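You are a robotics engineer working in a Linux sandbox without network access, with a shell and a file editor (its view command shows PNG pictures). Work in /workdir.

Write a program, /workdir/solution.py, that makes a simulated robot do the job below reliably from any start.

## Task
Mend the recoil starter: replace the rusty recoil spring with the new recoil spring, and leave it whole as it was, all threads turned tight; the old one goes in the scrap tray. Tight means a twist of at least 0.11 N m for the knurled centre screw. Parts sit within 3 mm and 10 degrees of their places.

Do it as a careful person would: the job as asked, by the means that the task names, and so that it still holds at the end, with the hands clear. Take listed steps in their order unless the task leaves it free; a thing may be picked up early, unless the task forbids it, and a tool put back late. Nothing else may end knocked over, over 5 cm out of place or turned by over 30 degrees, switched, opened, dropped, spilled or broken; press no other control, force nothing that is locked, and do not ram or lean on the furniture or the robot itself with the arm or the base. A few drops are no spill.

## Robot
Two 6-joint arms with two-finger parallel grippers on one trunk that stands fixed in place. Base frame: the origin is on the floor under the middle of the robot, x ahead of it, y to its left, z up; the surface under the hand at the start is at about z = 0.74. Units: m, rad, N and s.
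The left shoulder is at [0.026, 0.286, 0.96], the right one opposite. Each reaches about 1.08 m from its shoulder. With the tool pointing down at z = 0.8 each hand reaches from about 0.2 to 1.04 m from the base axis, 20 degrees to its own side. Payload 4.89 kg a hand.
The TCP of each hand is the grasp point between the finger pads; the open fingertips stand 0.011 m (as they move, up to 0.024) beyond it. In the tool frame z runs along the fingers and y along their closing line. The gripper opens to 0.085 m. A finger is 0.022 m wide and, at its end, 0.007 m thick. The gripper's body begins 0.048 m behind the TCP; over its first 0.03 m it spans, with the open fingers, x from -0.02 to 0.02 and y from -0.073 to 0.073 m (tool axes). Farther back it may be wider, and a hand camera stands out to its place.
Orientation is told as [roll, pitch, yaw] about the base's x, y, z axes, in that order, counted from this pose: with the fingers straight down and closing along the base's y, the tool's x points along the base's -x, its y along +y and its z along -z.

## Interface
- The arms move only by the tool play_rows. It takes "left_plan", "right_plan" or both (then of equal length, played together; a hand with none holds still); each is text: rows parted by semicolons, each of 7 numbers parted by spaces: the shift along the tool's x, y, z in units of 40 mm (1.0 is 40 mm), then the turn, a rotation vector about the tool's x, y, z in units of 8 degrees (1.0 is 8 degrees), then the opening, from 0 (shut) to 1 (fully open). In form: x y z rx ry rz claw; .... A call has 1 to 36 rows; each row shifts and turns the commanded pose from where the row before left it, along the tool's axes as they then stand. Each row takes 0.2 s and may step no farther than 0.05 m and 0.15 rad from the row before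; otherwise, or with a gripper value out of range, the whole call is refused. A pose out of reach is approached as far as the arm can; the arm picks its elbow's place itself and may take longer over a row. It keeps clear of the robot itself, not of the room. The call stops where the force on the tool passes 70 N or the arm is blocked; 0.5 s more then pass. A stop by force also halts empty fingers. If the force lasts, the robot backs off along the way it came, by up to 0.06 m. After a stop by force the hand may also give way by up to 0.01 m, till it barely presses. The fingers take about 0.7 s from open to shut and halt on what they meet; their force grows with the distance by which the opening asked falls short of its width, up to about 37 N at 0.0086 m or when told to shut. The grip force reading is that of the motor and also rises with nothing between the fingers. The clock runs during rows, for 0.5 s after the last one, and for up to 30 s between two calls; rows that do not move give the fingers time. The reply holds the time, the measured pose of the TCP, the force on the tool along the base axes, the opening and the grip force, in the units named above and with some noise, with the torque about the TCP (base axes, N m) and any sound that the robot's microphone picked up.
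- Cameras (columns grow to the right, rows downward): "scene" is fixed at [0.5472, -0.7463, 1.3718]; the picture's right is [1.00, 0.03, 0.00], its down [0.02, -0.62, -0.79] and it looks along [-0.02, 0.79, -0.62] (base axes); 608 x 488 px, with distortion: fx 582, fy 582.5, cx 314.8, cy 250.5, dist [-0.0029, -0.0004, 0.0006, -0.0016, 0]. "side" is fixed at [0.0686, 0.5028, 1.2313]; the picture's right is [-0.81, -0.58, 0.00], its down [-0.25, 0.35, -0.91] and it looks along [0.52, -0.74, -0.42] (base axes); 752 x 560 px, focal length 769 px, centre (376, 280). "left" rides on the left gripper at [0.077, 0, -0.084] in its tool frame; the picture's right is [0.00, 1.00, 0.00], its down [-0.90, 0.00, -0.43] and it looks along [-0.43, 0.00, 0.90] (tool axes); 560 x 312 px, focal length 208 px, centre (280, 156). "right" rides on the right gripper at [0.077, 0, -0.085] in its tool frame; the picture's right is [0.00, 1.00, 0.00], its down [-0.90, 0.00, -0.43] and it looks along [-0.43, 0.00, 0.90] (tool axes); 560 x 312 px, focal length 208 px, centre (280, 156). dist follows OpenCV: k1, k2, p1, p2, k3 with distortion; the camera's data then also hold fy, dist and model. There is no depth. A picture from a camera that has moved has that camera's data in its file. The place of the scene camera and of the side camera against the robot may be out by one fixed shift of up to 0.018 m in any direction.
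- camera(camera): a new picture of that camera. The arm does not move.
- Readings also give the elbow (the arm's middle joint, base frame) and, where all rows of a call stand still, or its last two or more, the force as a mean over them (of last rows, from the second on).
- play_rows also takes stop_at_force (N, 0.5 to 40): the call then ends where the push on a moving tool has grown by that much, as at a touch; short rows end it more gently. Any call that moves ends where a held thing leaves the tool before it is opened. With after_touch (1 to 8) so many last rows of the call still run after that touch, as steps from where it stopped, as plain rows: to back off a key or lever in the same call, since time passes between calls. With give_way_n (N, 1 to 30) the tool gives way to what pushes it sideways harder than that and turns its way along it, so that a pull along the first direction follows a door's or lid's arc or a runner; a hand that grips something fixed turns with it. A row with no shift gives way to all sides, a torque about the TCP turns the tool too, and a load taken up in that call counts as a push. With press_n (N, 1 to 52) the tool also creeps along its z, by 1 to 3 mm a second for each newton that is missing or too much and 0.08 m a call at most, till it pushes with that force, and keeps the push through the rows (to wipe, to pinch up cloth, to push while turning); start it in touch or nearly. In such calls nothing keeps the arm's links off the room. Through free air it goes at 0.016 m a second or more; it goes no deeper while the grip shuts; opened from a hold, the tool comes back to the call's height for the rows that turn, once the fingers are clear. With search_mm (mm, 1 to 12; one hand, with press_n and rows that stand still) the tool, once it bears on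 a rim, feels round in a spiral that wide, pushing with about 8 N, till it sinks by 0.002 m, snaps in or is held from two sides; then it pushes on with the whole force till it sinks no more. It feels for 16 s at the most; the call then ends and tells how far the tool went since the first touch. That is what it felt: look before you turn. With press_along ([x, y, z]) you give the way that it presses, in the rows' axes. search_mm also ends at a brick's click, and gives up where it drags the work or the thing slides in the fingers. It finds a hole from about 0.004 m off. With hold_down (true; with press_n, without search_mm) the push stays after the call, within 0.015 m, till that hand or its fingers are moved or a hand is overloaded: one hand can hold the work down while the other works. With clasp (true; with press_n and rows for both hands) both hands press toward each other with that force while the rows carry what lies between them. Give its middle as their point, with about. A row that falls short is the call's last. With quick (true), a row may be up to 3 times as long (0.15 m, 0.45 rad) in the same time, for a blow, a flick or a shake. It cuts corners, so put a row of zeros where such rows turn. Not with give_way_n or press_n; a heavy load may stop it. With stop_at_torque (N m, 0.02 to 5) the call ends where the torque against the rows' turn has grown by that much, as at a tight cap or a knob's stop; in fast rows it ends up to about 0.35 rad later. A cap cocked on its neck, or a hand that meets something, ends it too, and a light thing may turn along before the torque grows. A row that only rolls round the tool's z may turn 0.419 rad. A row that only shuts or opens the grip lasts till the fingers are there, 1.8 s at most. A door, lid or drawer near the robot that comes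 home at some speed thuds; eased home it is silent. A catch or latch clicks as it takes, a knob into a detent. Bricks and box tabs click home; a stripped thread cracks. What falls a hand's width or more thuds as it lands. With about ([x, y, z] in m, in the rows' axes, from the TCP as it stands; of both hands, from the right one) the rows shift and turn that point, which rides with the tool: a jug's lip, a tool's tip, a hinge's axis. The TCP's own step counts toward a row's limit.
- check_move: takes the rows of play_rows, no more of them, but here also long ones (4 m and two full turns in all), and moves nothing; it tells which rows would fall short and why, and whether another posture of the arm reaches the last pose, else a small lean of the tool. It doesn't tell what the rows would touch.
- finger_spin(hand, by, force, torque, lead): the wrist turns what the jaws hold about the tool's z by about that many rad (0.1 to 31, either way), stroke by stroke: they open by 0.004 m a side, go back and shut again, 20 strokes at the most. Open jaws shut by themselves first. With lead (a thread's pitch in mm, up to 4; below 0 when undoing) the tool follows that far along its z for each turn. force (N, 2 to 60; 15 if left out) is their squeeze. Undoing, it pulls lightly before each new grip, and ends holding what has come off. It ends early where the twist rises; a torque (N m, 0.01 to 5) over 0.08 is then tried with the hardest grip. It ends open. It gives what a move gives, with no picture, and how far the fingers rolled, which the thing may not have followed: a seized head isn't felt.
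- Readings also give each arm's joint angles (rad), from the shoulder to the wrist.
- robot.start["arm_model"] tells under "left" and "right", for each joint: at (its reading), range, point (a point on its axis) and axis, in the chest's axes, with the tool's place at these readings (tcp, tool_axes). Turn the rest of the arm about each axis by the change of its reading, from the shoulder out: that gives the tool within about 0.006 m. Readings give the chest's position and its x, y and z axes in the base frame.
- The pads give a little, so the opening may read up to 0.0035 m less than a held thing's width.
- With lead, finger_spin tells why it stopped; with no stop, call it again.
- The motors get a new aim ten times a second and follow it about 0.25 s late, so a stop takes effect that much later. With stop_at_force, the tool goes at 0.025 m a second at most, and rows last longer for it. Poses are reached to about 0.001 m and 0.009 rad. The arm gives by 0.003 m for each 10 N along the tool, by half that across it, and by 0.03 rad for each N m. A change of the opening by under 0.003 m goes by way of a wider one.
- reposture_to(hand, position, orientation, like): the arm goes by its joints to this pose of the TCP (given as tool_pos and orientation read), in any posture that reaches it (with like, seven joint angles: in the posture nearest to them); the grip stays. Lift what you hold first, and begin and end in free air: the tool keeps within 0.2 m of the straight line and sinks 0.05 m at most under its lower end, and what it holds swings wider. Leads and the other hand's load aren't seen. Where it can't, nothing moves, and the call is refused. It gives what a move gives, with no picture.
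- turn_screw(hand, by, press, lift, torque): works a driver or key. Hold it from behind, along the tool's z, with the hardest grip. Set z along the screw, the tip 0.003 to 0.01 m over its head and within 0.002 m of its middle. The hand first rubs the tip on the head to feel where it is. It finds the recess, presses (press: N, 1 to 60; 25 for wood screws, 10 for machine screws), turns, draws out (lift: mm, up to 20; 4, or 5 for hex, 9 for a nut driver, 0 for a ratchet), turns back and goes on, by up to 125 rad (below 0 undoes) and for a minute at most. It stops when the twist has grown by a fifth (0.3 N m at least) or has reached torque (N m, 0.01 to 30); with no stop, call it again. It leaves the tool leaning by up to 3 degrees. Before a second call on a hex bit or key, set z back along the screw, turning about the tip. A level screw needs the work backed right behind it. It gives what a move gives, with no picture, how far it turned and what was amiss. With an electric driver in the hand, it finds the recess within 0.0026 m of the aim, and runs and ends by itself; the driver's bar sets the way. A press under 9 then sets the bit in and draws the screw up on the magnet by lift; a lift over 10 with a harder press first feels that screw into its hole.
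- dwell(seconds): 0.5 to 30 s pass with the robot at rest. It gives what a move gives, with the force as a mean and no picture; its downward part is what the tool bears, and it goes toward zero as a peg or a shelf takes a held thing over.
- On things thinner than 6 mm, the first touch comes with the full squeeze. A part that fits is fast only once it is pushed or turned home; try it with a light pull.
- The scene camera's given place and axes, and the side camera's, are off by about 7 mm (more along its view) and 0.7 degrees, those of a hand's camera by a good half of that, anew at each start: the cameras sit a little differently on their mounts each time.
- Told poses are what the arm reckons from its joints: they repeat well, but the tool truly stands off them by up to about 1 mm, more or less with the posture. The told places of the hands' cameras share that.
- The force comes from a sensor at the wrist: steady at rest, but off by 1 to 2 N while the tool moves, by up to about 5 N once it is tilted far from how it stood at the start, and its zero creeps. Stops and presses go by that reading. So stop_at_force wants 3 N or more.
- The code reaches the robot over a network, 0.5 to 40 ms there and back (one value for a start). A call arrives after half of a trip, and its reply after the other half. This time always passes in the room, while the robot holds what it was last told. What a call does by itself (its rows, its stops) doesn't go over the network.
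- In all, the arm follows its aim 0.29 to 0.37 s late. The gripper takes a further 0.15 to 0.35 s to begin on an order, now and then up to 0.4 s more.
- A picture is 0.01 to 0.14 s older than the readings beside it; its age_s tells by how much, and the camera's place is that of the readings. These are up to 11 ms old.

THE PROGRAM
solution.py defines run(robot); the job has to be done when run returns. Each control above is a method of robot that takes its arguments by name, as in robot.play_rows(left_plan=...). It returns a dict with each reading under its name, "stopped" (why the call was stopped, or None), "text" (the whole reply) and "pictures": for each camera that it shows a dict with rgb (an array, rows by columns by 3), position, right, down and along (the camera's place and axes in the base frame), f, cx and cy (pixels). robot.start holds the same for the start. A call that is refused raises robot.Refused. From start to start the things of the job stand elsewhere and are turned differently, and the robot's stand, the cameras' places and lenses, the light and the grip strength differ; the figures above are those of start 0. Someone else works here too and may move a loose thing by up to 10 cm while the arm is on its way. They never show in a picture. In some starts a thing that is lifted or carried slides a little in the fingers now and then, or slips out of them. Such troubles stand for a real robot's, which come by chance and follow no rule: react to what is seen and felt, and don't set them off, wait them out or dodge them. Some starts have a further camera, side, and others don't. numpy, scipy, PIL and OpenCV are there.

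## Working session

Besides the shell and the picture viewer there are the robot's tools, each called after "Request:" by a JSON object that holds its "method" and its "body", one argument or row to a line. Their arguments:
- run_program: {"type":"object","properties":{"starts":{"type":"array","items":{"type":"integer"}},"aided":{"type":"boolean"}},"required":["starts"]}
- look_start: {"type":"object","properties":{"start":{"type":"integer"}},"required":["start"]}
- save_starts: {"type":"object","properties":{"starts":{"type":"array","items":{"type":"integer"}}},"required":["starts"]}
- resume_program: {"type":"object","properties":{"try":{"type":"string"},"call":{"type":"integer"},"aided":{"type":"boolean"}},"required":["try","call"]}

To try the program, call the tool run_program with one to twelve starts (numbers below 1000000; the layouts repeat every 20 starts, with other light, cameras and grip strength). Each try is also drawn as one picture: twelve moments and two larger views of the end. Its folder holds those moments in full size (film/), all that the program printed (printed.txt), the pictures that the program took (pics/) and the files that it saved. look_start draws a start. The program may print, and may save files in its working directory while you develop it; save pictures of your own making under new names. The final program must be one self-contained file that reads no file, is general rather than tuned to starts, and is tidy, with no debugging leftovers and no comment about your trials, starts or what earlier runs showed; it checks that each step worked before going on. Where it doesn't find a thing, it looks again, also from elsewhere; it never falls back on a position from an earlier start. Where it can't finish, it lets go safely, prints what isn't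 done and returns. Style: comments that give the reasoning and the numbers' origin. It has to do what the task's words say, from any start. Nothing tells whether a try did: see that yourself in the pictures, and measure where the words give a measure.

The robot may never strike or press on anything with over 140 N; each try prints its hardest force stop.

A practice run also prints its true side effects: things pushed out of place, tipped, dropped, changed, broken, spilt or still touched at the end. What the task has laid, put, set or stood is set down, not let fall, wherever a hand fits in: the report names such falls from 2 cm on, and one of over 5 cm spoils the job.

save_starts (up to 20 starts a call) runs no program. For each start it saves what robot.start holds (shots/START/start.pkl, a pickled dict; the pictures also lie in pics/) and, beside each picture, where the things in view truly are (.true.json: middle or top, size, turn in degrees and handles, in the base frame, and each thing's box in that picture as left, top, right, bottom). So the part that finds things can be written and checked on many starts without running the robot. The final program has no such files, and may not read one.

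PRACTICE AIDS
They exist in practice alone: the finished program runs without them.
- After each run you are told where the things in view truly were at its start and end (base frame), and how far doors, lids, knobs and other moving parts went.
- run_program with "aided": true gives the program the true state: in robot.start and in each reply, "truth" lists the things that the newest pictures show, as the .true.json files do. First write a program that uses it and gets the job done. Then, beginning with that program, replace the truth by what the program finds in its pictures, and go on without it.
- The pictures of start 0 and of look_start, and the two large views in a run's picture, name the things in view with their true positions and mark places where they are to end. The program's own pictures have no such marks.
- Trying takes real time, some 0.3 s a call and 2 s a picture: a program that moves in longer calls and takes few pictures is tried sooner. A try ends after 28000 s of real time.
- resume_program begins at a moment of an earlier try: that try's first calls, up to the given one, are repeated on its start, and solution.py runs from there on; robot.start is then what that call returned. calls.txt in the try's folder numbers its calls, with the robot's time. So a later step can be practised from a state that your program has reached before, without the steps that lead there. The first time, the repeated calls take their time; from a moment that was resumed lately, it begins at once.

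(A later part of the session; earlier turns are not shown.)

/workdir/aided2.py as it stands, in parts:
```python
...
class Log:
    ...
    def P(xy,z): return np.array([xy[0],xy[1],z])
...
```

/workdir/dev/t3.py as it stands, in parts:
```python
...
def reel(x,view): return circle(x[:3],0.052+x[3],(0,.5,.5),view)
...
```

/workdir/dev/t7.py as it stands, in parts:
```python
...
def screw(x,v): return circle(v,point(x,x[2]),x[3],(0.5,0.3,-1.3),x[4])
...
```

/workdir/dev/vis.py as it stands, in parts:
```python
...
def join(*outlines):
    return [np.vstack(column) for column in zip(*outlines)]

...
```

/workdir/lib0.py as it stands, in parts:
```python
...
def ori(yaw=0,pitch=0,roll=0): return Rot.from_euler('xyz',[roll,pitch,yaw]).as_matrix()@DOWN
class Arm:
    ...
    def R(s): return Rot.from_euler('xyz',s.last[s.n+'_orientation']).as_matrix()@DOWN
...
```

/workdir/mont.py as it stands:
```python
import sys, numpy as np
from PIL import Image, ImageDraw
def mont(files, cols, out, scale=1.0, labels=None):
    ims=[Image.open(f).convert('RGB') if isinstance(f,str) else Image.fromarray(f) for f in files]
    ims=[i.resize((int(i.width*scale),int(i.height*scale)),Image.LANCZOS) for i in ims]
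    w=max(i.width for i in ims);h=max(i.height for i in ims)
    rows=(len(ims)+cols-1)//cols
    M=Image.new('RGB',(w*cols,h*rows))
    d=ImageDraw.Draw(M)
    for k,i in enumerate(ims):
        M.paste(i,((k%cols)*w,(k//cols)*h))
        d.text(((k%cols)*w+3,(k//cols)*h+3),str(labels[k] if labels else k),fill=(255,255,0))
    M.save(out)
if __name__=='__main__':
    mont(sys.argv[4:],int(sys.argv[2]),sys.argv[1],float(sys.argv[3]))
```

View /workdir/m.png

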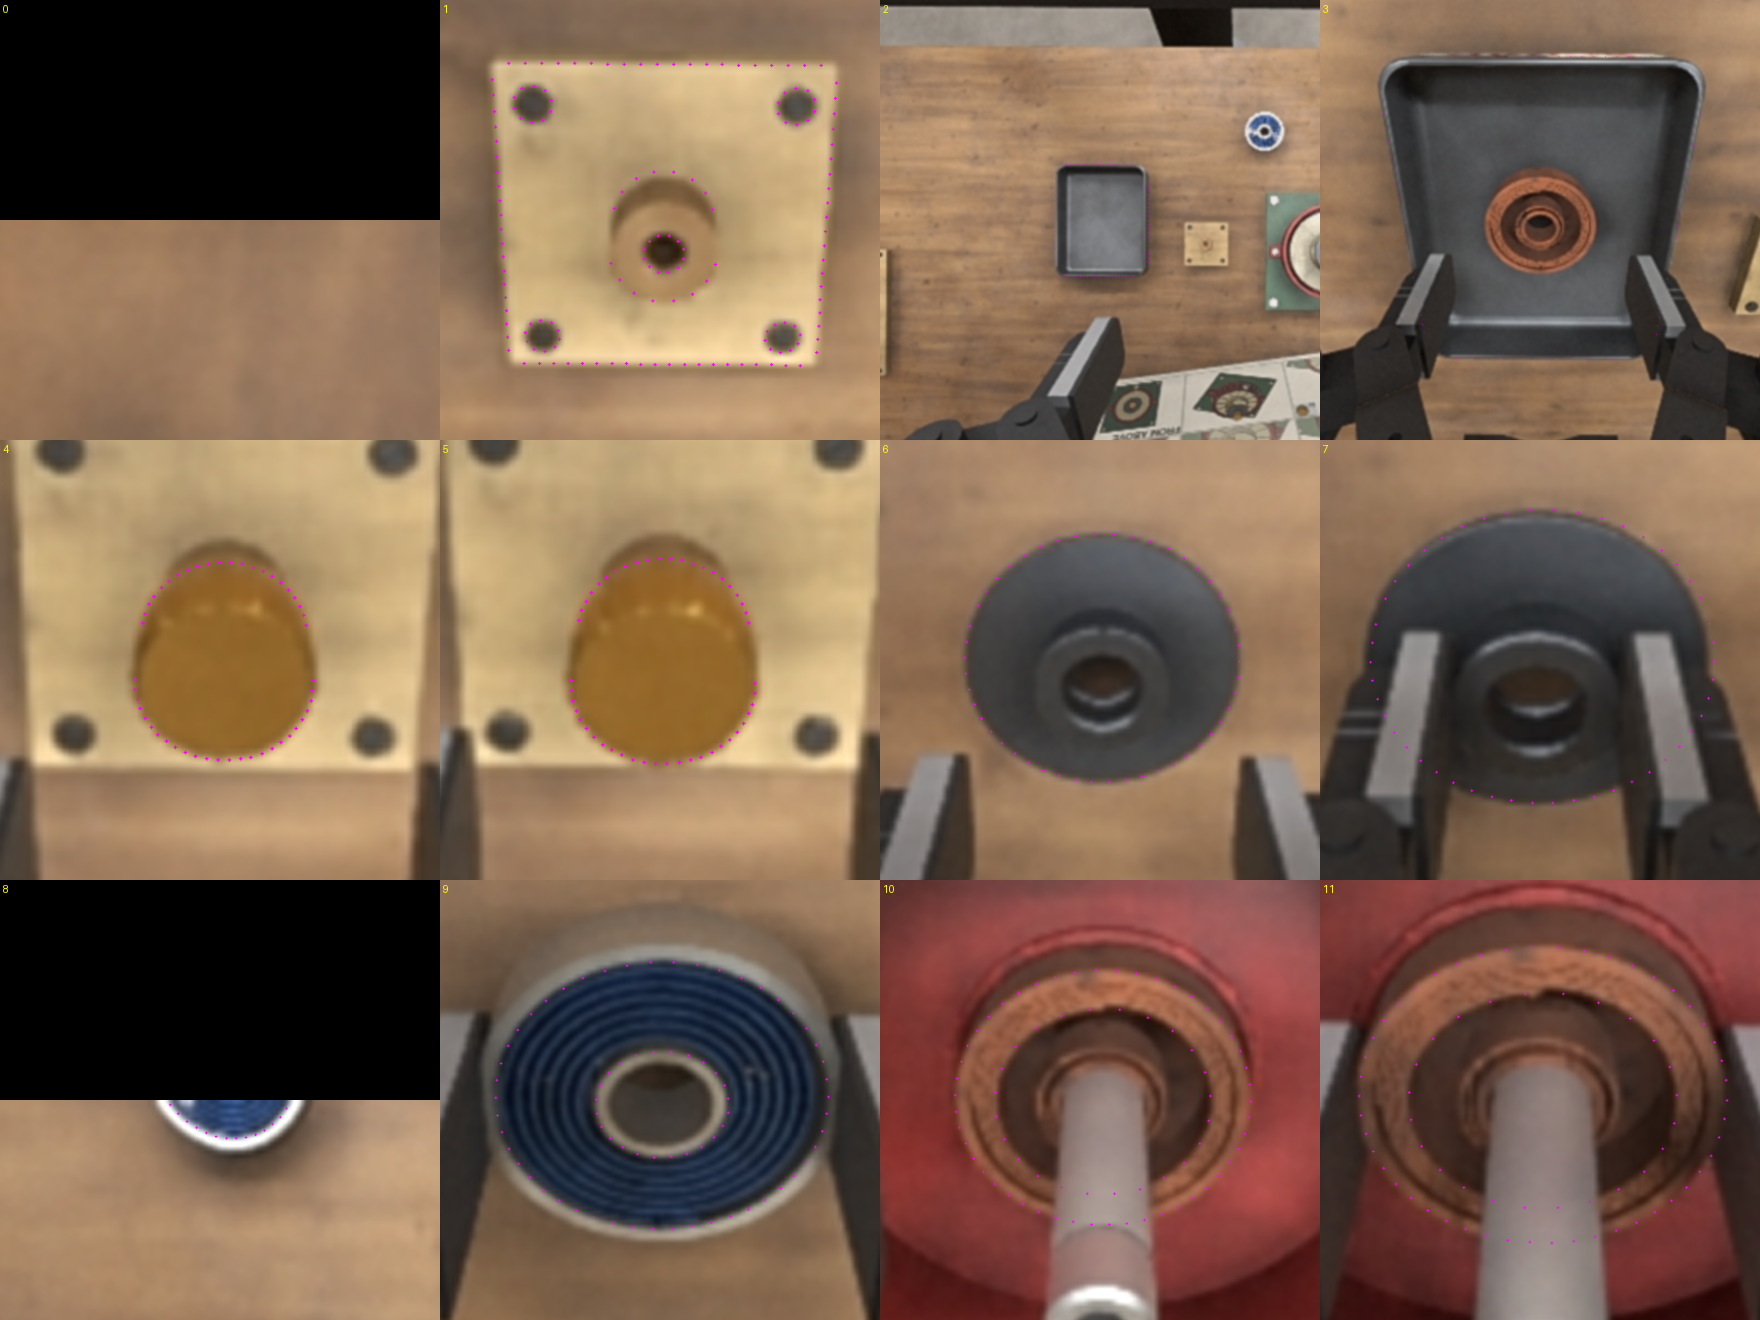

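```bash
cd /workdir && cp solution.py dev/aided2_solution.py && cat lib0.py > solution.py && cat >> solution.py <<'E'
def run(robot):
    L=Arm(robot,'left')
    for lean in (0,0.3,0.4,0.5):
        p0,R0=L.p,L.R;p=np.array([0.945,-0.074,0.775]);R=ori(-0.5,-lean)
        rv=Rot.from_matrix(R0.T@R).as_rotvec()
        r=robot.check_move(left_plan=' '.join('%.4f'%v for v in [*(R0.T@(p-p0)/0.04),*(rv/math.radians(8)),1]))
        print(lean,R[:,2].round(2),{k:v for k,v in r.items() if k not in('truth','pictures')})
    S=robot.start;R=L.R;print(R.T@(np.array(S['pictures']['left']['position'])-L.p))
E
```

```text
(no output)
```

Request:
{"method": "run_program", "body": {
  "starts": [13]
}}

```text
start 13: the program ran to its end; ended at 0 s after 4 calls; force stops 0; side effects: none; picture: runs/018_start13/film.png
truly, at the start (base frame, m): new recoil spring middle [0.802, -0.026, 0.747], turned -95.0 degrees; rope reel middle [0.771, 0.163, 0.785], turned -45.0 degrees; yellow starter pawl middle [0.784, 0.15, 0.8], turned -45.0 degrees; yellow starter pawl middle [0.758, 0.176, 0.8], turned 135.0 degrees; friction coil middle [0.771, 0.163, 0.801], turned -45.0 degrees; cam plate middle [0.771, 0.163, 0.815], turned -45.0 degrees; knurled centre screw middle [0.771, 0.163, 0.823], turned -45.0 degrees; scrap tray top [0.958, -0.081, 0.744], turned 135.0 degrees
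truly, at the end (base frame, m): new recoil spring middle [0.802, -0.026, 0.747], turned -95.0 degrees; rope reel middle [0.771, 0.163, 0.785], turned -45.0 degrees; yellow starter pawl middle [0.784, 0.15, 0.8], turned -45.0 degrees; yellow starter pawl middle [0.758, 0.176, 0.8], turned 135.0 degrees; friction coil middle [0.771, 0.163, 0.801], turned -45.0 degrees; cam plate middle [0.771, 0.163, 0.815], turned -45.0 degrees; knurled centre screw middle [0.771, 0.163, 0.823], turned -45.0 degrees; scrap tray top [0.958, -0.081, 0.744], turned 135.0 degrees
0 [ 0.  0. -1.] {'stopped': None, 'text': 'left hand would fall short: row 1 (row 1: joint 3 at its end (1 is at the shoulder); short by 0.112 m and 0.087 rad; no clear posture reaches the last pose from here)', 'left hand would fall short': 'row 1 (row 1: joint 3 at its end (1 is at the shoulder); short by 0.112 m and 0.087 rad; no clear posture reaches the last pose from here)'}
0.3 [ 0.26 -0.14 -0.96] {'stopped': None, 'text': 'left hand would fall short: row 1 (row 1: joint 3 at its end (1 is at the shoulder); short by 0.025 m and 0.017 rad; no clear posture reaches the last pose from here)', 'left hand would fall short': 'row 1 (row 1: joint 3 at its end (1 is at the shoulder); short by 0.025 m and 0.017 rad; no clear posture reaches the last pose from here)'}
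0.4 [ 0.34 -0.19 -0.92] {'stopped': None, 'text': 'every row is in reach', 'every row is in reach': ''}
0.5 [ 0.42 -0.23 -0.88] {'stopped': None, 'text': 'every row is in reach', 'every row is in reach': ''}
[ 0.0777  0.0008 -0.0841]
```

```bash
cd /workdir && cat > main.py <<'E'
"""Mend a recoil starter: swap its rusty recoil spring for the new one.

Everything in the starter is stacked on one upright post: spring, rope reel (with the
pawls and the friction coil riding on it), cam plate, knurled screw. One arm takes the
stack apart and builds it again, guided by its own hand camera and by touch.

Units are m, rad and N. The sizes and heights of the parts were measured on the starter
itself, by fitting their outlines in pictures from several sides. A part's place is the
middle of its underside (for the screw: of its head).
"""
import math
from collections import namedtuple

import cv2
import numpy as np

BENCH_Z = 0.74
PLATE_Z = 0.7475        # the starter's green base plate
PLATE_HALF = 0.082
POST_TOP = 0.821
SOCKET_TOP = 0.762      # the socket of the wooden screw stand
TRAY_FLOOR = 0.7435
THREAD = 0.006          # how far the screw rises before it comes off
PITCH_MM = 1.0
SHANK = 0.012

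LOW_Z = 0.88            # fingertips pass 12 mm over the loosened screw
HIGH_Z = 1.12           # the hand passes over the leaflet, whose top is at 1.005
REACH = 0.88            # from the arm's first axis, tool down; the arm is straight at 0.92
TOUCH = 5               # well over the force sensor's 1 to 2 N of error in motion
TIGHT = 0.16            # N m: the 0.11 asked for, plus twice the sensor's noise

DOWN = np.diag([-1.0, 1.0, -1.0])   # the tool's axes at orientation [0, 0, 0]
UP = np.array([0.0, 0.0, 1.0])

# The hand camera's nominal seat in the tool frame; calibrate() finds the true one.
CAMERA_PLACE = np.array([0.077, 0.0, -0.0845])
CAMERA_AXES = np.array([[0, 1, 0], [-0.9022, 0, -0.4314], [-0.4314, 0, 0.9022]])


class Setback(Exception):
    """A step went wrong in a way that a fresh attempt can mend."""


class GiveUp(Exception):
    """The job cannot be finished."""


# ---------------------------------------------------------------- geometry

def turn(vector):
    return cv2.Rodrigues(np.array(vector, float))[0]


def turn_vector(matrix):
    return cv2.Rodrigues(matrix)[0].ravel()


def about_z(angle):
    return turn(angle * UP)


def point(xy, z):
    return np.array([xy[0], xy[1], z], float)


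def apart(a, b):
    """Distance seen from above."""
    return math.hypot(a[0] - b[0], a[1] - b[1])


def wrap(angle, period=2 * math.pi):
    return (angle + period / 2) % period - period / 2


def axes_of(pose):
    """A pose is x, y, z, the tilts about the base's x and y, and the yaw."""
    return turn([pose[3], pose[4], 0]) @ about_z(pose[5])


def tip_reach(width):
    """How far the fingertips stand beyond the TCP: they swing on links 57 mm long."""
    sine = width / 0.1143 - 0.094
    return 0.011 + 0.05715 * (math.sqrt(1 - sine ** 2) - 0.759)


# ---------------------------------------------------------------- what things look like

# Each picture is scaled so that the bench has this colour, which takes out exposure and cast.
WOOD = np.array([170.0, 135.0, 103.0])

# Tests on r = log(red / green), y = log(green / blue) and v = log(green / the bench's green).
# The limits lie midway between the values measured on each thing and on its surroundings.
COLOURS = {
    "wood": lambda r, y, v: (abs(r - 0.23) < 0.07) & (abs(y - 0.28) < 0.11) & (abs(v) < 0.6),
    "pine": lambda r, y, v: (abs(r - 0.16) < 0.045) & (abs(y - 0.33) < 0.07) & (v > -0.1),
    "green": lambda r, y, v: (r < -0.04) & (y > 0.04),
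    "red": lambda r, y, v: (r > 0.33) & (y < 0.17),
    "rust": lambda r, y, v: (r > 0.33) & (abs(y - 0.31) < 0.16),
    "blue": lambda r, y, v: r + y < -0.15,
    "yellow": lambda r, y, v: y - 0.6 * r > 0.33,
    "cream": lambda r, y, v: (abs(r) < 0.12) & (y < 0.25) & (v > 0.2),
    "grey": lambda r, y, v: (abs(r) < 0.11) & (abs(y) < 0.11) & (v < 0.3),
}

# Points of an outline in the thing's own frame, with their outward directions. The colour
# weights give more inside than outside. Where a wall of the same colour faces the camera,
# the edge that shows is the wall's foot, lower by depth.
Outline = namedtuple("Outline", "points outward weights depth")


def edge(points, outward, weights, depth):
    return Outline(points, outward, np.tile(weights, (len(points), 1)), np.full(len(points), depth))


def circle(radius, z, weights, depth=0.0, count=48, centre=(0, 0)):
    angles = np.linspace(0, 2 * math.pi, count, endpoint=False)
    outward = np.c_[np.cos(angles), np.sin(angles), np.zeros(count)]
    return edge(point(centre, z) + radius * outward, outward, weights, depth)


def rectangle(half_x, half_y, z, weights, depth=0.0, straight=0.9):
    along, one = np.linspace(-straight, straight, 20), np.ones(20)
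    points = np.c_[half_x * np.r_[one, -one, along, along], half_y * np.r_[along, along, one, -one], np.full(80, z)]
    return edge(points, np.repeat([[1, 0, 0], [-1, 0, 0], [0, 1, 0], [0, -1, 0]], 20, 0), weights, depth)


class Thing:
    """rings: (colour, inner radius, outer radius, share) as seen from above at the height face.
    At least that share of the ring has the colour; a share below zero asks for other colours.
    period: the turn after which the outline repeats, or 0 for a round one."""

    def __init__(self, name, face, rings, edges, period=0.0, support=0.6):
        self.name, self.face, self.rings, self.period, self.support = name, face, rings, period, support
        self.outline = Outline(*map(np.concatenate, zip(*edges)))


class Part(Thing):
    """A part of the stack. seat: its height in the starter. width: its size where it is gripped.
    grip: the height of the TCP over it then, with the fingertips 2 mm or more clear of what is below."""

    def __init__(self, name, seat, width, grip, radius, **looks):
        super().__init__(name, **looks)
        self.seat, self.width, self.grip, self.radius = seat, width, grip, radius
        self.opening = width + 0.014


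STARTER = Thing(
    "starter", 0.035, period=math.pi / 2,
    rings=[("cream", 0.034, 0.046, 0.4), ("red", 0.052, 0.072, 0.15), ("green", 0.072, 0.085, 0.4)],
    edges=[rectangle(PLATE_HALF, PLATE_HALF, PLATE_Z - BENCH_Z, (-1, 1, 0), 0.005),
           circle(0.062, 0.042, (1, -1, 0), 0.034),                     # the housing's rim
           circle(0.0523, 0.041, (0, 1, 0)),                            # the reel
           circle(0.027, 0.071, (-2, 0, 1), 0.002, count=32)])          # the cam plate
STAND = Thing(
    "screw stand", 0.0085, period=math.pi / 2,
    rings=[("pine", 0.013, 0.026, 0.5), ("pine", 0.045, 0.055, -0.6)],
    edges=[rectangle(0.03, 0.03, 0.0085, (0, 1, 0)), circle(0.0034, SOCKET_TOP - BENCH_Z, (-1, 0, 0), count=12)]
    + [circle(0.0033, 0.01, (-1, 0, 0), count=10, centre=(x, y)) for x in (-0.023, 0.023) for y in (-0.023, 0.023)])
TRAY = Thing(
    "scrap tray", 0.02, period=math.pi,
    rings=[("grey", 0.03, 0.055, 0.7), ("grey", 0.105, 0.115, -0.55)],
    edges=[rectangle(0.075, 0.06, 0.028, (-1, 0, 1), 0.022, straight=0.75)])
NEW_SPRING = Part(
    "new spring", seat=0.754, width=0.052, grip=0.0255, radius=0.026, face=0.013,
    rings=[("blue", 0.012, 0.021, 0.5), ("blue", 0.03, 0.04, -0.8)],
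    edges=[circle(0.0234, 0.0133, (-1, 0, 0.3)), circle(0.0094, 0.0133, (1, 0, -0.3), count=24)])
OLD_SPRING = Part(
    "rusty spring", seat=0.754, width=0.052, grip=0.0255, radius=0.026, face=0.011, support=0.4,
    rings=[("rust", 0.012, 0.025, 0.5), ("rust", 0.033, 0.04, -0.7)],
    edges=[circle(0.0262, 0.0125, (0.6, 0.6, -1.8), 0.012), circle(0.019, 0.0125, (-1, 0, 0), count=24)])
REEL = Part(
    "rope reel", seat=0.767, width=0.056, grip=0.039, radius=0.052, face=0.014,
    rings=[("cream", 0.036, 0.049, 0.6), ("yellow", 0.0, 0.035, 0.06), ("cream", 0.058, 0.068, -0.6)],
    edges=[circle(0.0523, 0.014, (0, 0.5, 0.5), count=72)])
CAM_PLATE = Part(
    "cam plate", seat=0.809, width=0.026, grip=0.029, radius=0.027, face=0.003,
    rings=[("grey", 0.013, 0.024, 0.7), ("grey", 0.032, 0.04, -0.6)],
    edges=[circle(0.0268, 0.0026, (-1.6, 0, 1), 0.0016)])
SCREW = Part(
    "centre screw", seat=0.822, width=0.024, grip=0.0255, radius=0.012, face=0.01,
    rings=[("yellow", 0.0, 0.01, 0.6), ("yellow", 0.02, 0.027, -0.75)],
    edges=[circle(0.0114, 0.0137, (0.5, 0.3, -1.3), 0.0134)])


# ---------------------------------------------------------------- seeing

class View:
    """A picture from the hand camera. The camera is placed from the tool's own reading,
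    so that what is seen and where the hand goes share one frame. mount is the turn and
    the shift of the camera off its nominal seat."""

    def __init__(self, picture, tcp, axes, width, mount):
        rgb = cv2.GaussianBlur(picture["rgb"].astype(np.float32), (0, 0), 0.6) + 4
        r, y = (np.log(rgb[..., i] / rgb[..., i + 1]) for i in (0, 1))
        bench = rgb[(abs(r - 0.28) < 0.16) & (abs(y - 0.3) < 0.18)]
        self.rgb = (rgb * (WOOD / np.median(bench, axis=0) if len(bench) else 1)).astype(np.float32)
        self.origin, self.frame = tcp + axes @ CAMERA_PLACE, CAMERA_AXES @ axes.T
        self.focal, self.middle = picture["f"], np.array([picture["cx"], picture["cy"]]) - 0.5
        self.mount = mount
        self.clear = self.past_fingers(tcp, axes, width)

    def pixels(self, points, mount=None):
        mount = self.mount if mount is None else mount
        ahead = ((points - self.origin) @ self.frame.T - mount[3:]) @ turn(mount[:3])
        return ahead[..., :2] / np.maximum(ahead[..., 2:], 1e-3) * self.focal + self.middle

    def past_fingers(self, tcp, axes, width):
        """The mask of the pixels that the gripper leaves free."""
        clear = np.zeros(self.rgb.shape[:2], np.uint8)
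        clear[3:-25, 3:-3] = 1
        tip = tip_reach(width)
        finger = np.array([[0.013, -0.001, tip + 0.002], [0.013, 0.01, tip + 0.002], [0.015, 0.014, tip - 0.035],
                           [0.019, 0.04, tip - 0.045], [0.021, 0.065, -0.06], [0.02, -0.003, -0.06],
                           [-0.013, -0.002, tip - 0.04], [-0.013, -0.001, tip]]) + [0, width / 2, 0]
        for side in (-1, 1):
            corners = self.pixels(tcp + (finger * [1, side, 1]) @ axes.T)
            cv2.fillPoly(clear, [np.round(corners).astype(np.int32)], 0)
        return clear

    @staticmethod
    def sample(image, at):
        at = at.astype(np.float32)
        return cv2.remap(image, at[..., 0], at[..., 1], cv2.INTER_LINEAR)

    def edges(self, at, normals, weights, reach):
        """Look across an outline for the steepest fall of its colour, to a part of a pixel."""
        steps = np.arange(-reach - 1, reach + 1.01, 0.25)
        profile = (self.sample(self.rgb, at[:, None] + normals[:, None] * steps[:, None]) * weights[:, None]).sum(-1)
        fall, steps = profile[:, :-6] - profile[:, 6:], steps[3:-3]
        best, most = fall.argmax(1), fall.max(1)
        share = np.clip(fall - 0.7 * most[:, None], 0, None) * (abs(steps - steps[best, None]) < 1.6)
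        found = at + normals * ((share * steps).sum(1) / np.maximum(share.sum(1), 1e-9))[:, None]
        seen = self.sample(self.clear, found[None])[0] > 0
        return found, seen, seen & (most > 6) & (best > 0) & (best < len(steps) - 1)

    def snap(self, at, normals, weights, reach):
        """Shift a whole outline to where it matches the picture best."""
        shifts = np.mgrid[-reach:reach + 1:2, -reach:reach + 1:2].reshape(2, -1).T
        tried = at + shifts[:, None]
        fall = self.sample(self.rgb, tried - 2 * normals) - self.sample(self.rgb, tried + 2 * normals)
        match = np.tanh((fall * weights).sum(-1) / 40) * self.sample(self.clear, tried)
        return tried[match.sum(1).argmax()]


class Plan:
    """A view redrawn as seen from straight above, true to scale at the height z."""

    def __init__(self, view, centre, half, z, cell=0.002):
        steps = np.arange(-half, half + cell / 2, cell)
        self.cell = cell
        self.xy = np.stack(np.meshgrid(centre[0] + steps, centre[1] + steps, indexing="ij"), -1)
        at = view.pixels(np.dstack([self.xy, np.full(self.xy.shape[:2], z)]))
        self.seen = view.sample(view.clear, at) > 0
        red, green, blue = np.moveaxis(np.log(np.maximum(view.sample(view.rgb, at), 1)), -1, 0)
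        self.tones = red - green, green - blue, green - math.log(WOOD[1])

    def has(self, colour):
        return COLOURS[colour](*self.tones) & self.seen

    def distance(self, xy):
        return np.linalg.norm(self.xy - np.asarray(xy)[:2], axis=-1)

    def matches(self, rings, count=3):
        """The places that show this pattern of coloured rings, the best first."""
        score = np.ones(self.seen.shape)
        for colour, inner, outer, share in rings:
            steps = np.arange(-round(outer / self.cell), round(outer / self.cell) + 1) * self.cell
            radius = np.hypot(steps, steps[:, None])
            ring = ((radius >= inner) & (radius <= outer)).astype(np.float32)
            wanted = self.has(colour) if share > 0 else self.seen & ~self.has(colour)
            hit, seen = (cv2.filter2D(mask.astype(np.float32), -1, ring / ring.sum(), borderType=cv2.BORDER_CONSTANT)
                         for mask in (wanted, self.seen))
            found = hit / np.maximum(seen, 0.7)
            score *= found * (found >= abs(share))
        for _ in range(count):
            if not score.any():
                return
            xy = self.xy.reshape(-1, 2)[score.argmax()]
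            yield xy
            score[self.distance(xy) < 0.025] = 0


def outline_in(view, outline, pose):
    """The outline's points, outward and along directions, in the base frame."""
    axes = axes_of(pose)
    points, outward = pose[:3] + outline.points @ axes.T, outline.outward @ axes.T
    facing = np.clip(((view.origin - points) * outward).sum(1) / 0.002, 0, 1)
    return points - np.outer(facing * outline.depth, axes[:, 2]), outward, np.cross(axes[:, 2], outward)


def fit(views, thing, guess, spread, reaches=(5, 3, 2), snap=0, calibrate=False):
    """Move a thing's pose until its outline lies on the edges in the views.

    spread tells how far each number of the guess may be out; 0 holds it. With calibrate the
    camera's mount is fitted too (it is off by some 5 mm and 0.01 rad) and stored in the views.
    Gives the pose and its support: the share of the outline in sight that is within a pixel of an edge.
    """
    outline, mount = thing.outline, views[0].mount
    guess, state = np.r_[guess, np.zeros(6)], np.r_[guess, mount]
    spread = np.r_[spread, np.repeat([0.01, 0.005], 3) * calibrate]
    free = spread > 0

    def misses(state):
        return np.concatenate([
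            ((view.pixels(outline_in(view, outline, state)[0], state[6:]) - found) * normals).sum(1)[good]
            for view, (normals, found, _, good) in zip(views, marks)])

    for index, reach in enumerate(reaches):
        marks = []
        for view in views:
            points, outward, along = outline_in(view, outline, state)
            at, out, on = (view.pixels(points + 1e-4 * way, state[6:]) for way in (0, outward, along))
            normals = (on - at)[:, ::-1] * [1, -1]
            normals *= (np.sign(((out - at) * normals).sum(1)) / (np.linalg.norm(normals, axis=1) + 1e-12))[:, None]
            if snap and index == 0:
                at = view.snap(at, normals, outline.weights, snap)
            marks.append((normals, *view.edges(at, normals, outline.weights, reach)))
        # A Gauss-Newton step, in units of the spread; far-off edges lose their say (Cauchy weights).
        left = misses(state)
        slope = np.array([misses(state + step / 100) - left for step in np.diag(spread)[free]]).T * 100
        pull = (guess - state)[free] / spread[free]
        change = np.zeros(len(pull))
        for scale in [10 * reach] + 7 * [max(0.4, reach / 5)]:
            weighted = slope.T / (scale ** 2 + (left + slope @ change) ** 2)
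            change = np.linalg.solve(weighted @ slope + np.eye(len(pull)), pull - weighted @ left)
        state[free] += change * spread[free]
    mount[:] = state[6:]
    in_sight = max(sum(seen.sum() for _, _, seen, _ in marks), 0.4 * len(outline.points) * len(views))
    return state[:6], (abs(misses(state)) < 1).sum() / in_sight


def detect(view, thing, near, within, height):
    """The level pose of a thing within so far of near, or None. height(xy) tells what it would rest on."""
    plan = Plan(view, near, within + thing.rings[-1][2], height(near) + thing.face)
    yaws = np.arange(0, thing.period, math.pi / 12) if thing.period else [0.0]
    spread = [0.01, 0.01, 0, 0, 0, 0.2 * bool(thing.period)]
    for xy in plan.matches(thing.rings):
        pose, support = max((fit([view], thing, [*xy, height(xy), 0, 0, yaw], spread, snap=8) for yaw in yaws),
                            key=lambda result: result[1])
        if support >= thing.support and apart(pose, near) <= within:
            return pose
    return None


def pawl_yaw(view, reel):
    """The direction of the line through the two yellow pawls, whose tops are 0.038 over the reel's underside."""
    plan = Plan(view, reel, 0.034, reel[2] + 0.038, cell=0.0005)
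    spots = plan.xy[plan.has("yellow")]
    if len(spots) < 400:    # a third of one pawl
        raise Setback("the pawls are not to be seen on the reel")
    (xx, xy), (_, yy) = np.cov(spots.T)
    return math.atan2(2 * xy, xx - yy) / 2
E
cat > dev/t8.py <<'E'
import sys,pickle,time,glob,os,collections;sys.path.insert(0,'.')
from main import *
import main
np.set_printoptions(precision=2,suppress=True,linewidth=200)
runs=['013_start%d'%i for i in (2,3,4)]+['017_start%d'%i for i in (5,6,7,8,9,10,11,13)]
def load(r,n): return pickle.load(open(f'runs/{r}/{n}.pkl','rb'))
def tru(d,n):
    for t in d['truth']:
        if t['name']==n: return t
def V(r,n,m):
    d=load(r,n);return View(d['pic'],d['p'],d['R'],d['w'],m)
if __name__=='__main__':
  S=collections.defaultdict(list)
  for r in runs:
    m=np.zeros(6);t=tru(load(r,'cal0'),'rope reel');c=np.array(t['centre'][:2]);a=math.radians(t['yaw']+90)
    t0=time.time();v=V(r,'survey',m);p=detect(v,STARTER,[.55,.1],.5,lambda xy:BENCH_Z)
    s=detect(v,STAND,c,.4,lambda xy:BENCH_Z);tr=detect(v,TRAY,c,.5,lambda xy:BENCH_Z);ns=detect(v,NEW_SPRING,c,.4,lambda xy:BENCH_Z)
    print(r,'%.1fs'%(time.time()-t0),[None if q is None else (q[:2]-c)*1e3 for q in (p,s,tr,ns)],end=' ')
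    vs=[V(r,'cal%d'%i,m) for i in ((1,2,4,5) if r[2]=='7' else (1,2,4,0))]
    p,q=fit(vs,STARTER,p if p is not None else [*c,.74,0,0,a],[.02,.02,0,0,0,.1],(8,5,3,2,2),24,True)
    print((p[:2]-c)*1e3,'%.2f'%q)
    for n,part,name,dz in [('cam_pre',CAM_PLATE,'cam plate',.006),('cam2_pre',CAM_PLATE,'cam plate',.006),('cam_in_after',CAM_PLATE,'cam plate',.006),('reel_pre',REEL,'rope reel',.018),('reel2_pre',REEL,'rope reel',.018),('reel_in_after',REEL,'rope reel',.018),
        ('old_pre',OLD_SPRING,'rusty recoil spring',.0065),('old_tray_after',OLD_SPRING,'rusty recoil spring',.0065),('new_pre',NEW_SPRING,'new recoil spring',.0065),('new_in_after',NEW_SPRING,'new recoil spring',.0065),('screw2_pre',SCREW,'knurled centre screw',.001),('screw_stand_after',SCREW,'knurled centre screw',.001),('end',SCREW,'knurled centre screw',.001)]:
        if not os.path.exists(f'runs/{r}/{n}.pkl'): continue
        d=load(r,n);t=tru(d,name)
        if t is None: continue
        b=np.array(t['centre'])-[0,0,dz];v=V(r,n,m)
        p=detect(v,part,b[:2]+[.01,.01],.15,lambda xy:b[2])
        if p is None: print('   MISS',n,list(Plan(v,b,.1,b[2]+part.face).matches(part.rings)),fit([v],part,[*b,0,0,0],[.01,.01,0,0,0,0],snap=8)[1]);continue
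        p2,q=fit([v],part,p,[.003,.003,.005,0,0,0])
        S[n].append([*(p[:2]-b[:2])*1e3,(p2[2]-b[2])*1e3,q]+([math.degrees(wrap(pawl_yaw(v,p)-a-math.pi/2,math.pi))] if part is REEL else []))
    for n,part,name,dz in [('cam_in_low',CAM_PLATE,'cam plate',.006),('reel_in_low',REEL,'rope reel',.018),('new_in_low',NEW_SPRING,'new recoil spring',.0065),('old_tray_low',OLD_SPRING,'rusty recoil spring',.0065),('screw_in_low',SCREW,'knurled centre screw',.001),('screw_stand_low',SCREW,'knurled centre screw',.001)]:
        d=load(r,n);t=tru(d,name)
        if t is None or d['w']<.02: continue
        b=np.array(t['centre'])-[0,0,dz];v=V(r,n,m)
        p,q=fit([v],part,[*(d['p']+d['R'][:,2]*part.grip),0,0,0],[.003,.003,.002,.05,.05,0],snap=8)
        S[n].append([*(p[:3]-b)*1e3,q,*np.degrees(p[3:5])])
  for k,A in S.items(): print('%18s'%k,len(A),'mean',np.mean(A,0),'sd',np.std(A,0),'minq %.2f'%np.min(np.array(A)[:,3]))
E
python3 dev/t8.py
```

```text
013_start2 0.6s [array([-6.21, -0.31]), array([ -17.2 , -168.49]), array([ -48.77, -311.43]), array([ -88.06, -147.91])] [-0.31  0.44] 0.94
   MISS old_pre [array([0.51, 0.02]), array([0.48, 0.02])] 0.3194444444444444
013_start3 0.5s [array([3.11, 1.63]), array([  -7.83, -165.65]), array([ -39.97, -308.81]), array([-171.78, -176.25])] [-0.29  0.22] 0.91
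013_start4 0.5s [array([-1.3 , -4.02]), array([ -12.27, -169.87]), array([ -42.67, -310.8 ]), array([-137.81,   -5.63])] [-0.24  0.04] 0.93
   MISS old_pre [array([0.51, 0.12])] 0.4027777777777778
017_start5 0.5s [array([-3.37,  0.14]), array([ -14.39, -164.24]), array([ -44.26, -303.2 ]), array([-197.77,  -47.11])] [0.46 0.05] 0.86
   MISS old_pre [array([0.51, 0.02])] 0.3888888888888889
017_start6 0.5s [array([-0.15,  2.66]), array([  -9.41, -160.92]), array([ -37.99, -301.54]), None] [-0.29 -0.21] 0.85
   MISS old_pre [array([0.56, 0.17])] 0.3333333333333333
   MISS screw2_pre [array([ 0.56, -0.05])] 0.22916666666666666
   MISS end [array([ 0.56, -0.03])] 0.6041666666666666
017_start7 0.5s [array([3.83, 1.15]), array([  -6.99, -164.63]), array([ -36.8 , -304.19]), array([-184.08,   -4.38])] [0.1  0.04] 0.84
017_start8 0.5s [array([ 3.18, -2.73]), array([  -8.23, -164.  ]), array([ -39.15, -304.16]), None] [ 0.52 -0.01] 0.85
   MISS old_pre [array([0.51, 0.22])] 0.3194444444444444
017_start9 0.5s [array([4.06, 0.32]), array([  -5.56, -164.74]), array([ -35.3 , -305.02]), array([ -91.74, -179.54])] [-0.29 -0.02] 0.85
017_start10 0.5s [array([-5.44, -4.24]), array([ -15.87, -169.7 ]), array([ -44.88, -309.64]), None] [-0.33 -0.04] 0.86
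017_start11 0.5s [array([0.89, 2.37]), array([  -8.69, -161.11]), array([ -37.6 , -300.41]), array([-165.44,  -73.58])] [0.21 0.04] 0.84
   MISS old_pre [array([0.51, 0.12])] 0.4166666666666667
017_start13 0.6s [array([-0.1 ,  3.21]), None, None, array([  31.76, -182.06])] [-0.4  -0.45] 0.82
   MISS old_pre [array([0.77, 0.16])] 0.2916666666666667
           cam_pre 11 mean [-0.22  0.03 -0.98  1.  ] sd [0.26 0.3  0.79 0.01] minq 0.98
          cam2_pre 11 mean [-0.35 -0.15 -0.09  1.  ] sd [0.4  0.32 0.51 0.  ] minq 1.00
      cam_in_after 11 mean [-0.14 -0.25 -0.91  1.  ] sd [0.55 0.4  0.73 0.01] minq 0.98
          reel_pre 11 mean [-0.08  0.1  -0.07  0.99  0.37] sd [0.21 0.35 0.34 0.01 0.92] minq 0.97
         reel2_pre 11 mean [-0.    0.09 -0.64  0.93  0.43] sd [0.42 0.35 0.26 0.03 0.94] minq 0.88
     reel_in_after 11 mean [-0.03  0.07 -0.05  0.98  1.78] sd [0.38 0.37 0.28 0.03 3.36] minq 0.90
    old_tray_after 11 mean [ 0.39  0.08 -0.06  0.86] sd [0.45 0.31 2.32 0.1 ] minq 0.64
           new_pre 11 mean [-0.48 -0.09 -0.2   1.  ] sd [0.43 0.22 0.77 0.  ] minq 0.99
      new_in_after 11 mean [-0.3  -0.24 -0.07  0.84] sd [0.2  0.31 0.93 0.02] minq 0.82
        screw2_pre 10 mean [ 0.03 -0.19 -2.58  0.93] sd [0.44 0.44 1.02 0.04] minq 0.83
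 screw_stand_after 11 mean [-0.09 -0.18 -2.81  0.92] sd [0.42 0.38 1.38 0.06] minq 0.83
               end 10 mean [-0.45  0.09  0.13  0.77] sd [0.43 0.43 1.21 0.08] minq 0.67
        cam_in_low 11 mean [ 0.32 -0.23 -0.9   0.96  0.1  -0.49] sd [0.32 0.36 0.4  0.02 0.26 0.24] minq 0.92
       reel_in_low 11 mean [ 0.05 -0.27 -0.43  0.78 -0.44  0.1 ] sd [0.18 0.37 0.27 0.06 0.7  0.14] minq 0.61
        new_in_low 11 mean [-0.51 -0.16  0.53  1.   -0.1   0.14] sd [0.57 0.49 0.33 0.   0.25 0.26] minq 0.98
      old_tray_low 10 mean [ 0.42  0.18 -0.08  0.98 -0.68 -1.46] sd [0.46 0.26 0.36 0.03 0.4  0.26] minq 0.90
      screw_in_low 11 mean [ 1.31 40.27  7.4   0.85 -0.16 -1.6 ] sd [  2.38 126.71  30.49   0.28   1.     1.44] minq 0.00
   screw_stand_low 11 mean [ 0.65 -0.1  -1.05  0.97  0.12  1.54] sd [0.67 0.39 0.66 0.04 0.73 0.93] minq 0.88
           old_pre 4 mean [-1.53  0.38  0.15  0.51] sd [1.41 0.19 2.36 0.07] minq 0.44
```

```bash
cd /workdir && cat > dev/t9.py <<'E'
from t8 import *
from mont import mont
ims=[]
for r in runs:
    m=np.zeros(6);v=V(r,'survey',m);b=np.array(tru(load(r,'survey'),'new recoil spring')['centre']);P=Plan(v,b,.05,.753)
    mm=list(P.matches(NEW_SPRING.rings));c=mm[0] if mm else b[:2]
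    d=P.distance(c);k=(d>.012)&(d<.021)
    print(r,len(mm),'blue %.2f'%P.has('blue')[k].mean(),np.percentile((P.tones[0]+P.tones[1])[k],[10,50,90]),fit([v],NEW_SPRING,[*c,.74,0,0,0],[.01,.01,0,0,0,0],snap=8)[1])
    u=v.pixels(b).astype(int);ims.append(cv2.resize(v.rgb[u[1]-20:u[1]+20,u[0]-20:u[0]+20].clip(0,255).astype(np.uint8),None,fx=5,fy=5,interpolation=0))
mont(ims,6,'m.png',1)
E
python3 dev/t9.py
```

```text
013_start2 1 blue 0.98 [-0.72 -0.5  -0.22] 0.9583333333333334
013_start3 1 blue 1.00 [-0.84 -0.61 -0.27] 1.0
013_start4 1 blue 0.89 [-0.74 -0.51 -0.14] 0.9722222222222222
017_start5 1 blue 0.97 [-0.84 -0.65 -0.25] 0.9722222222222222
017_start6 1 blue 0.92 [-0.58 -0.35 -0.17] 0.5
017_start7 1 blue 0.97 [-0.69 -0.41 -0.2 ] 0.875
017_start8 1 blue 0.91 [-0.74 -0.52 -0.16] 0.6111111111111112
017_start9 1 blue 0.95 [-0.82 -0.62 -0.21] 1.0
017_start10 1 blue 0.88 [-0.66 -0.39 -0.14] 0.6805555555555556
017_start11 1 blue 0.97 [-0.68 -0.47 -0.2 ] 0.5833333333333334
017_start13 1 blue 0.87 [-0.67 -0.48 -0.24] 0.711864406779661
```

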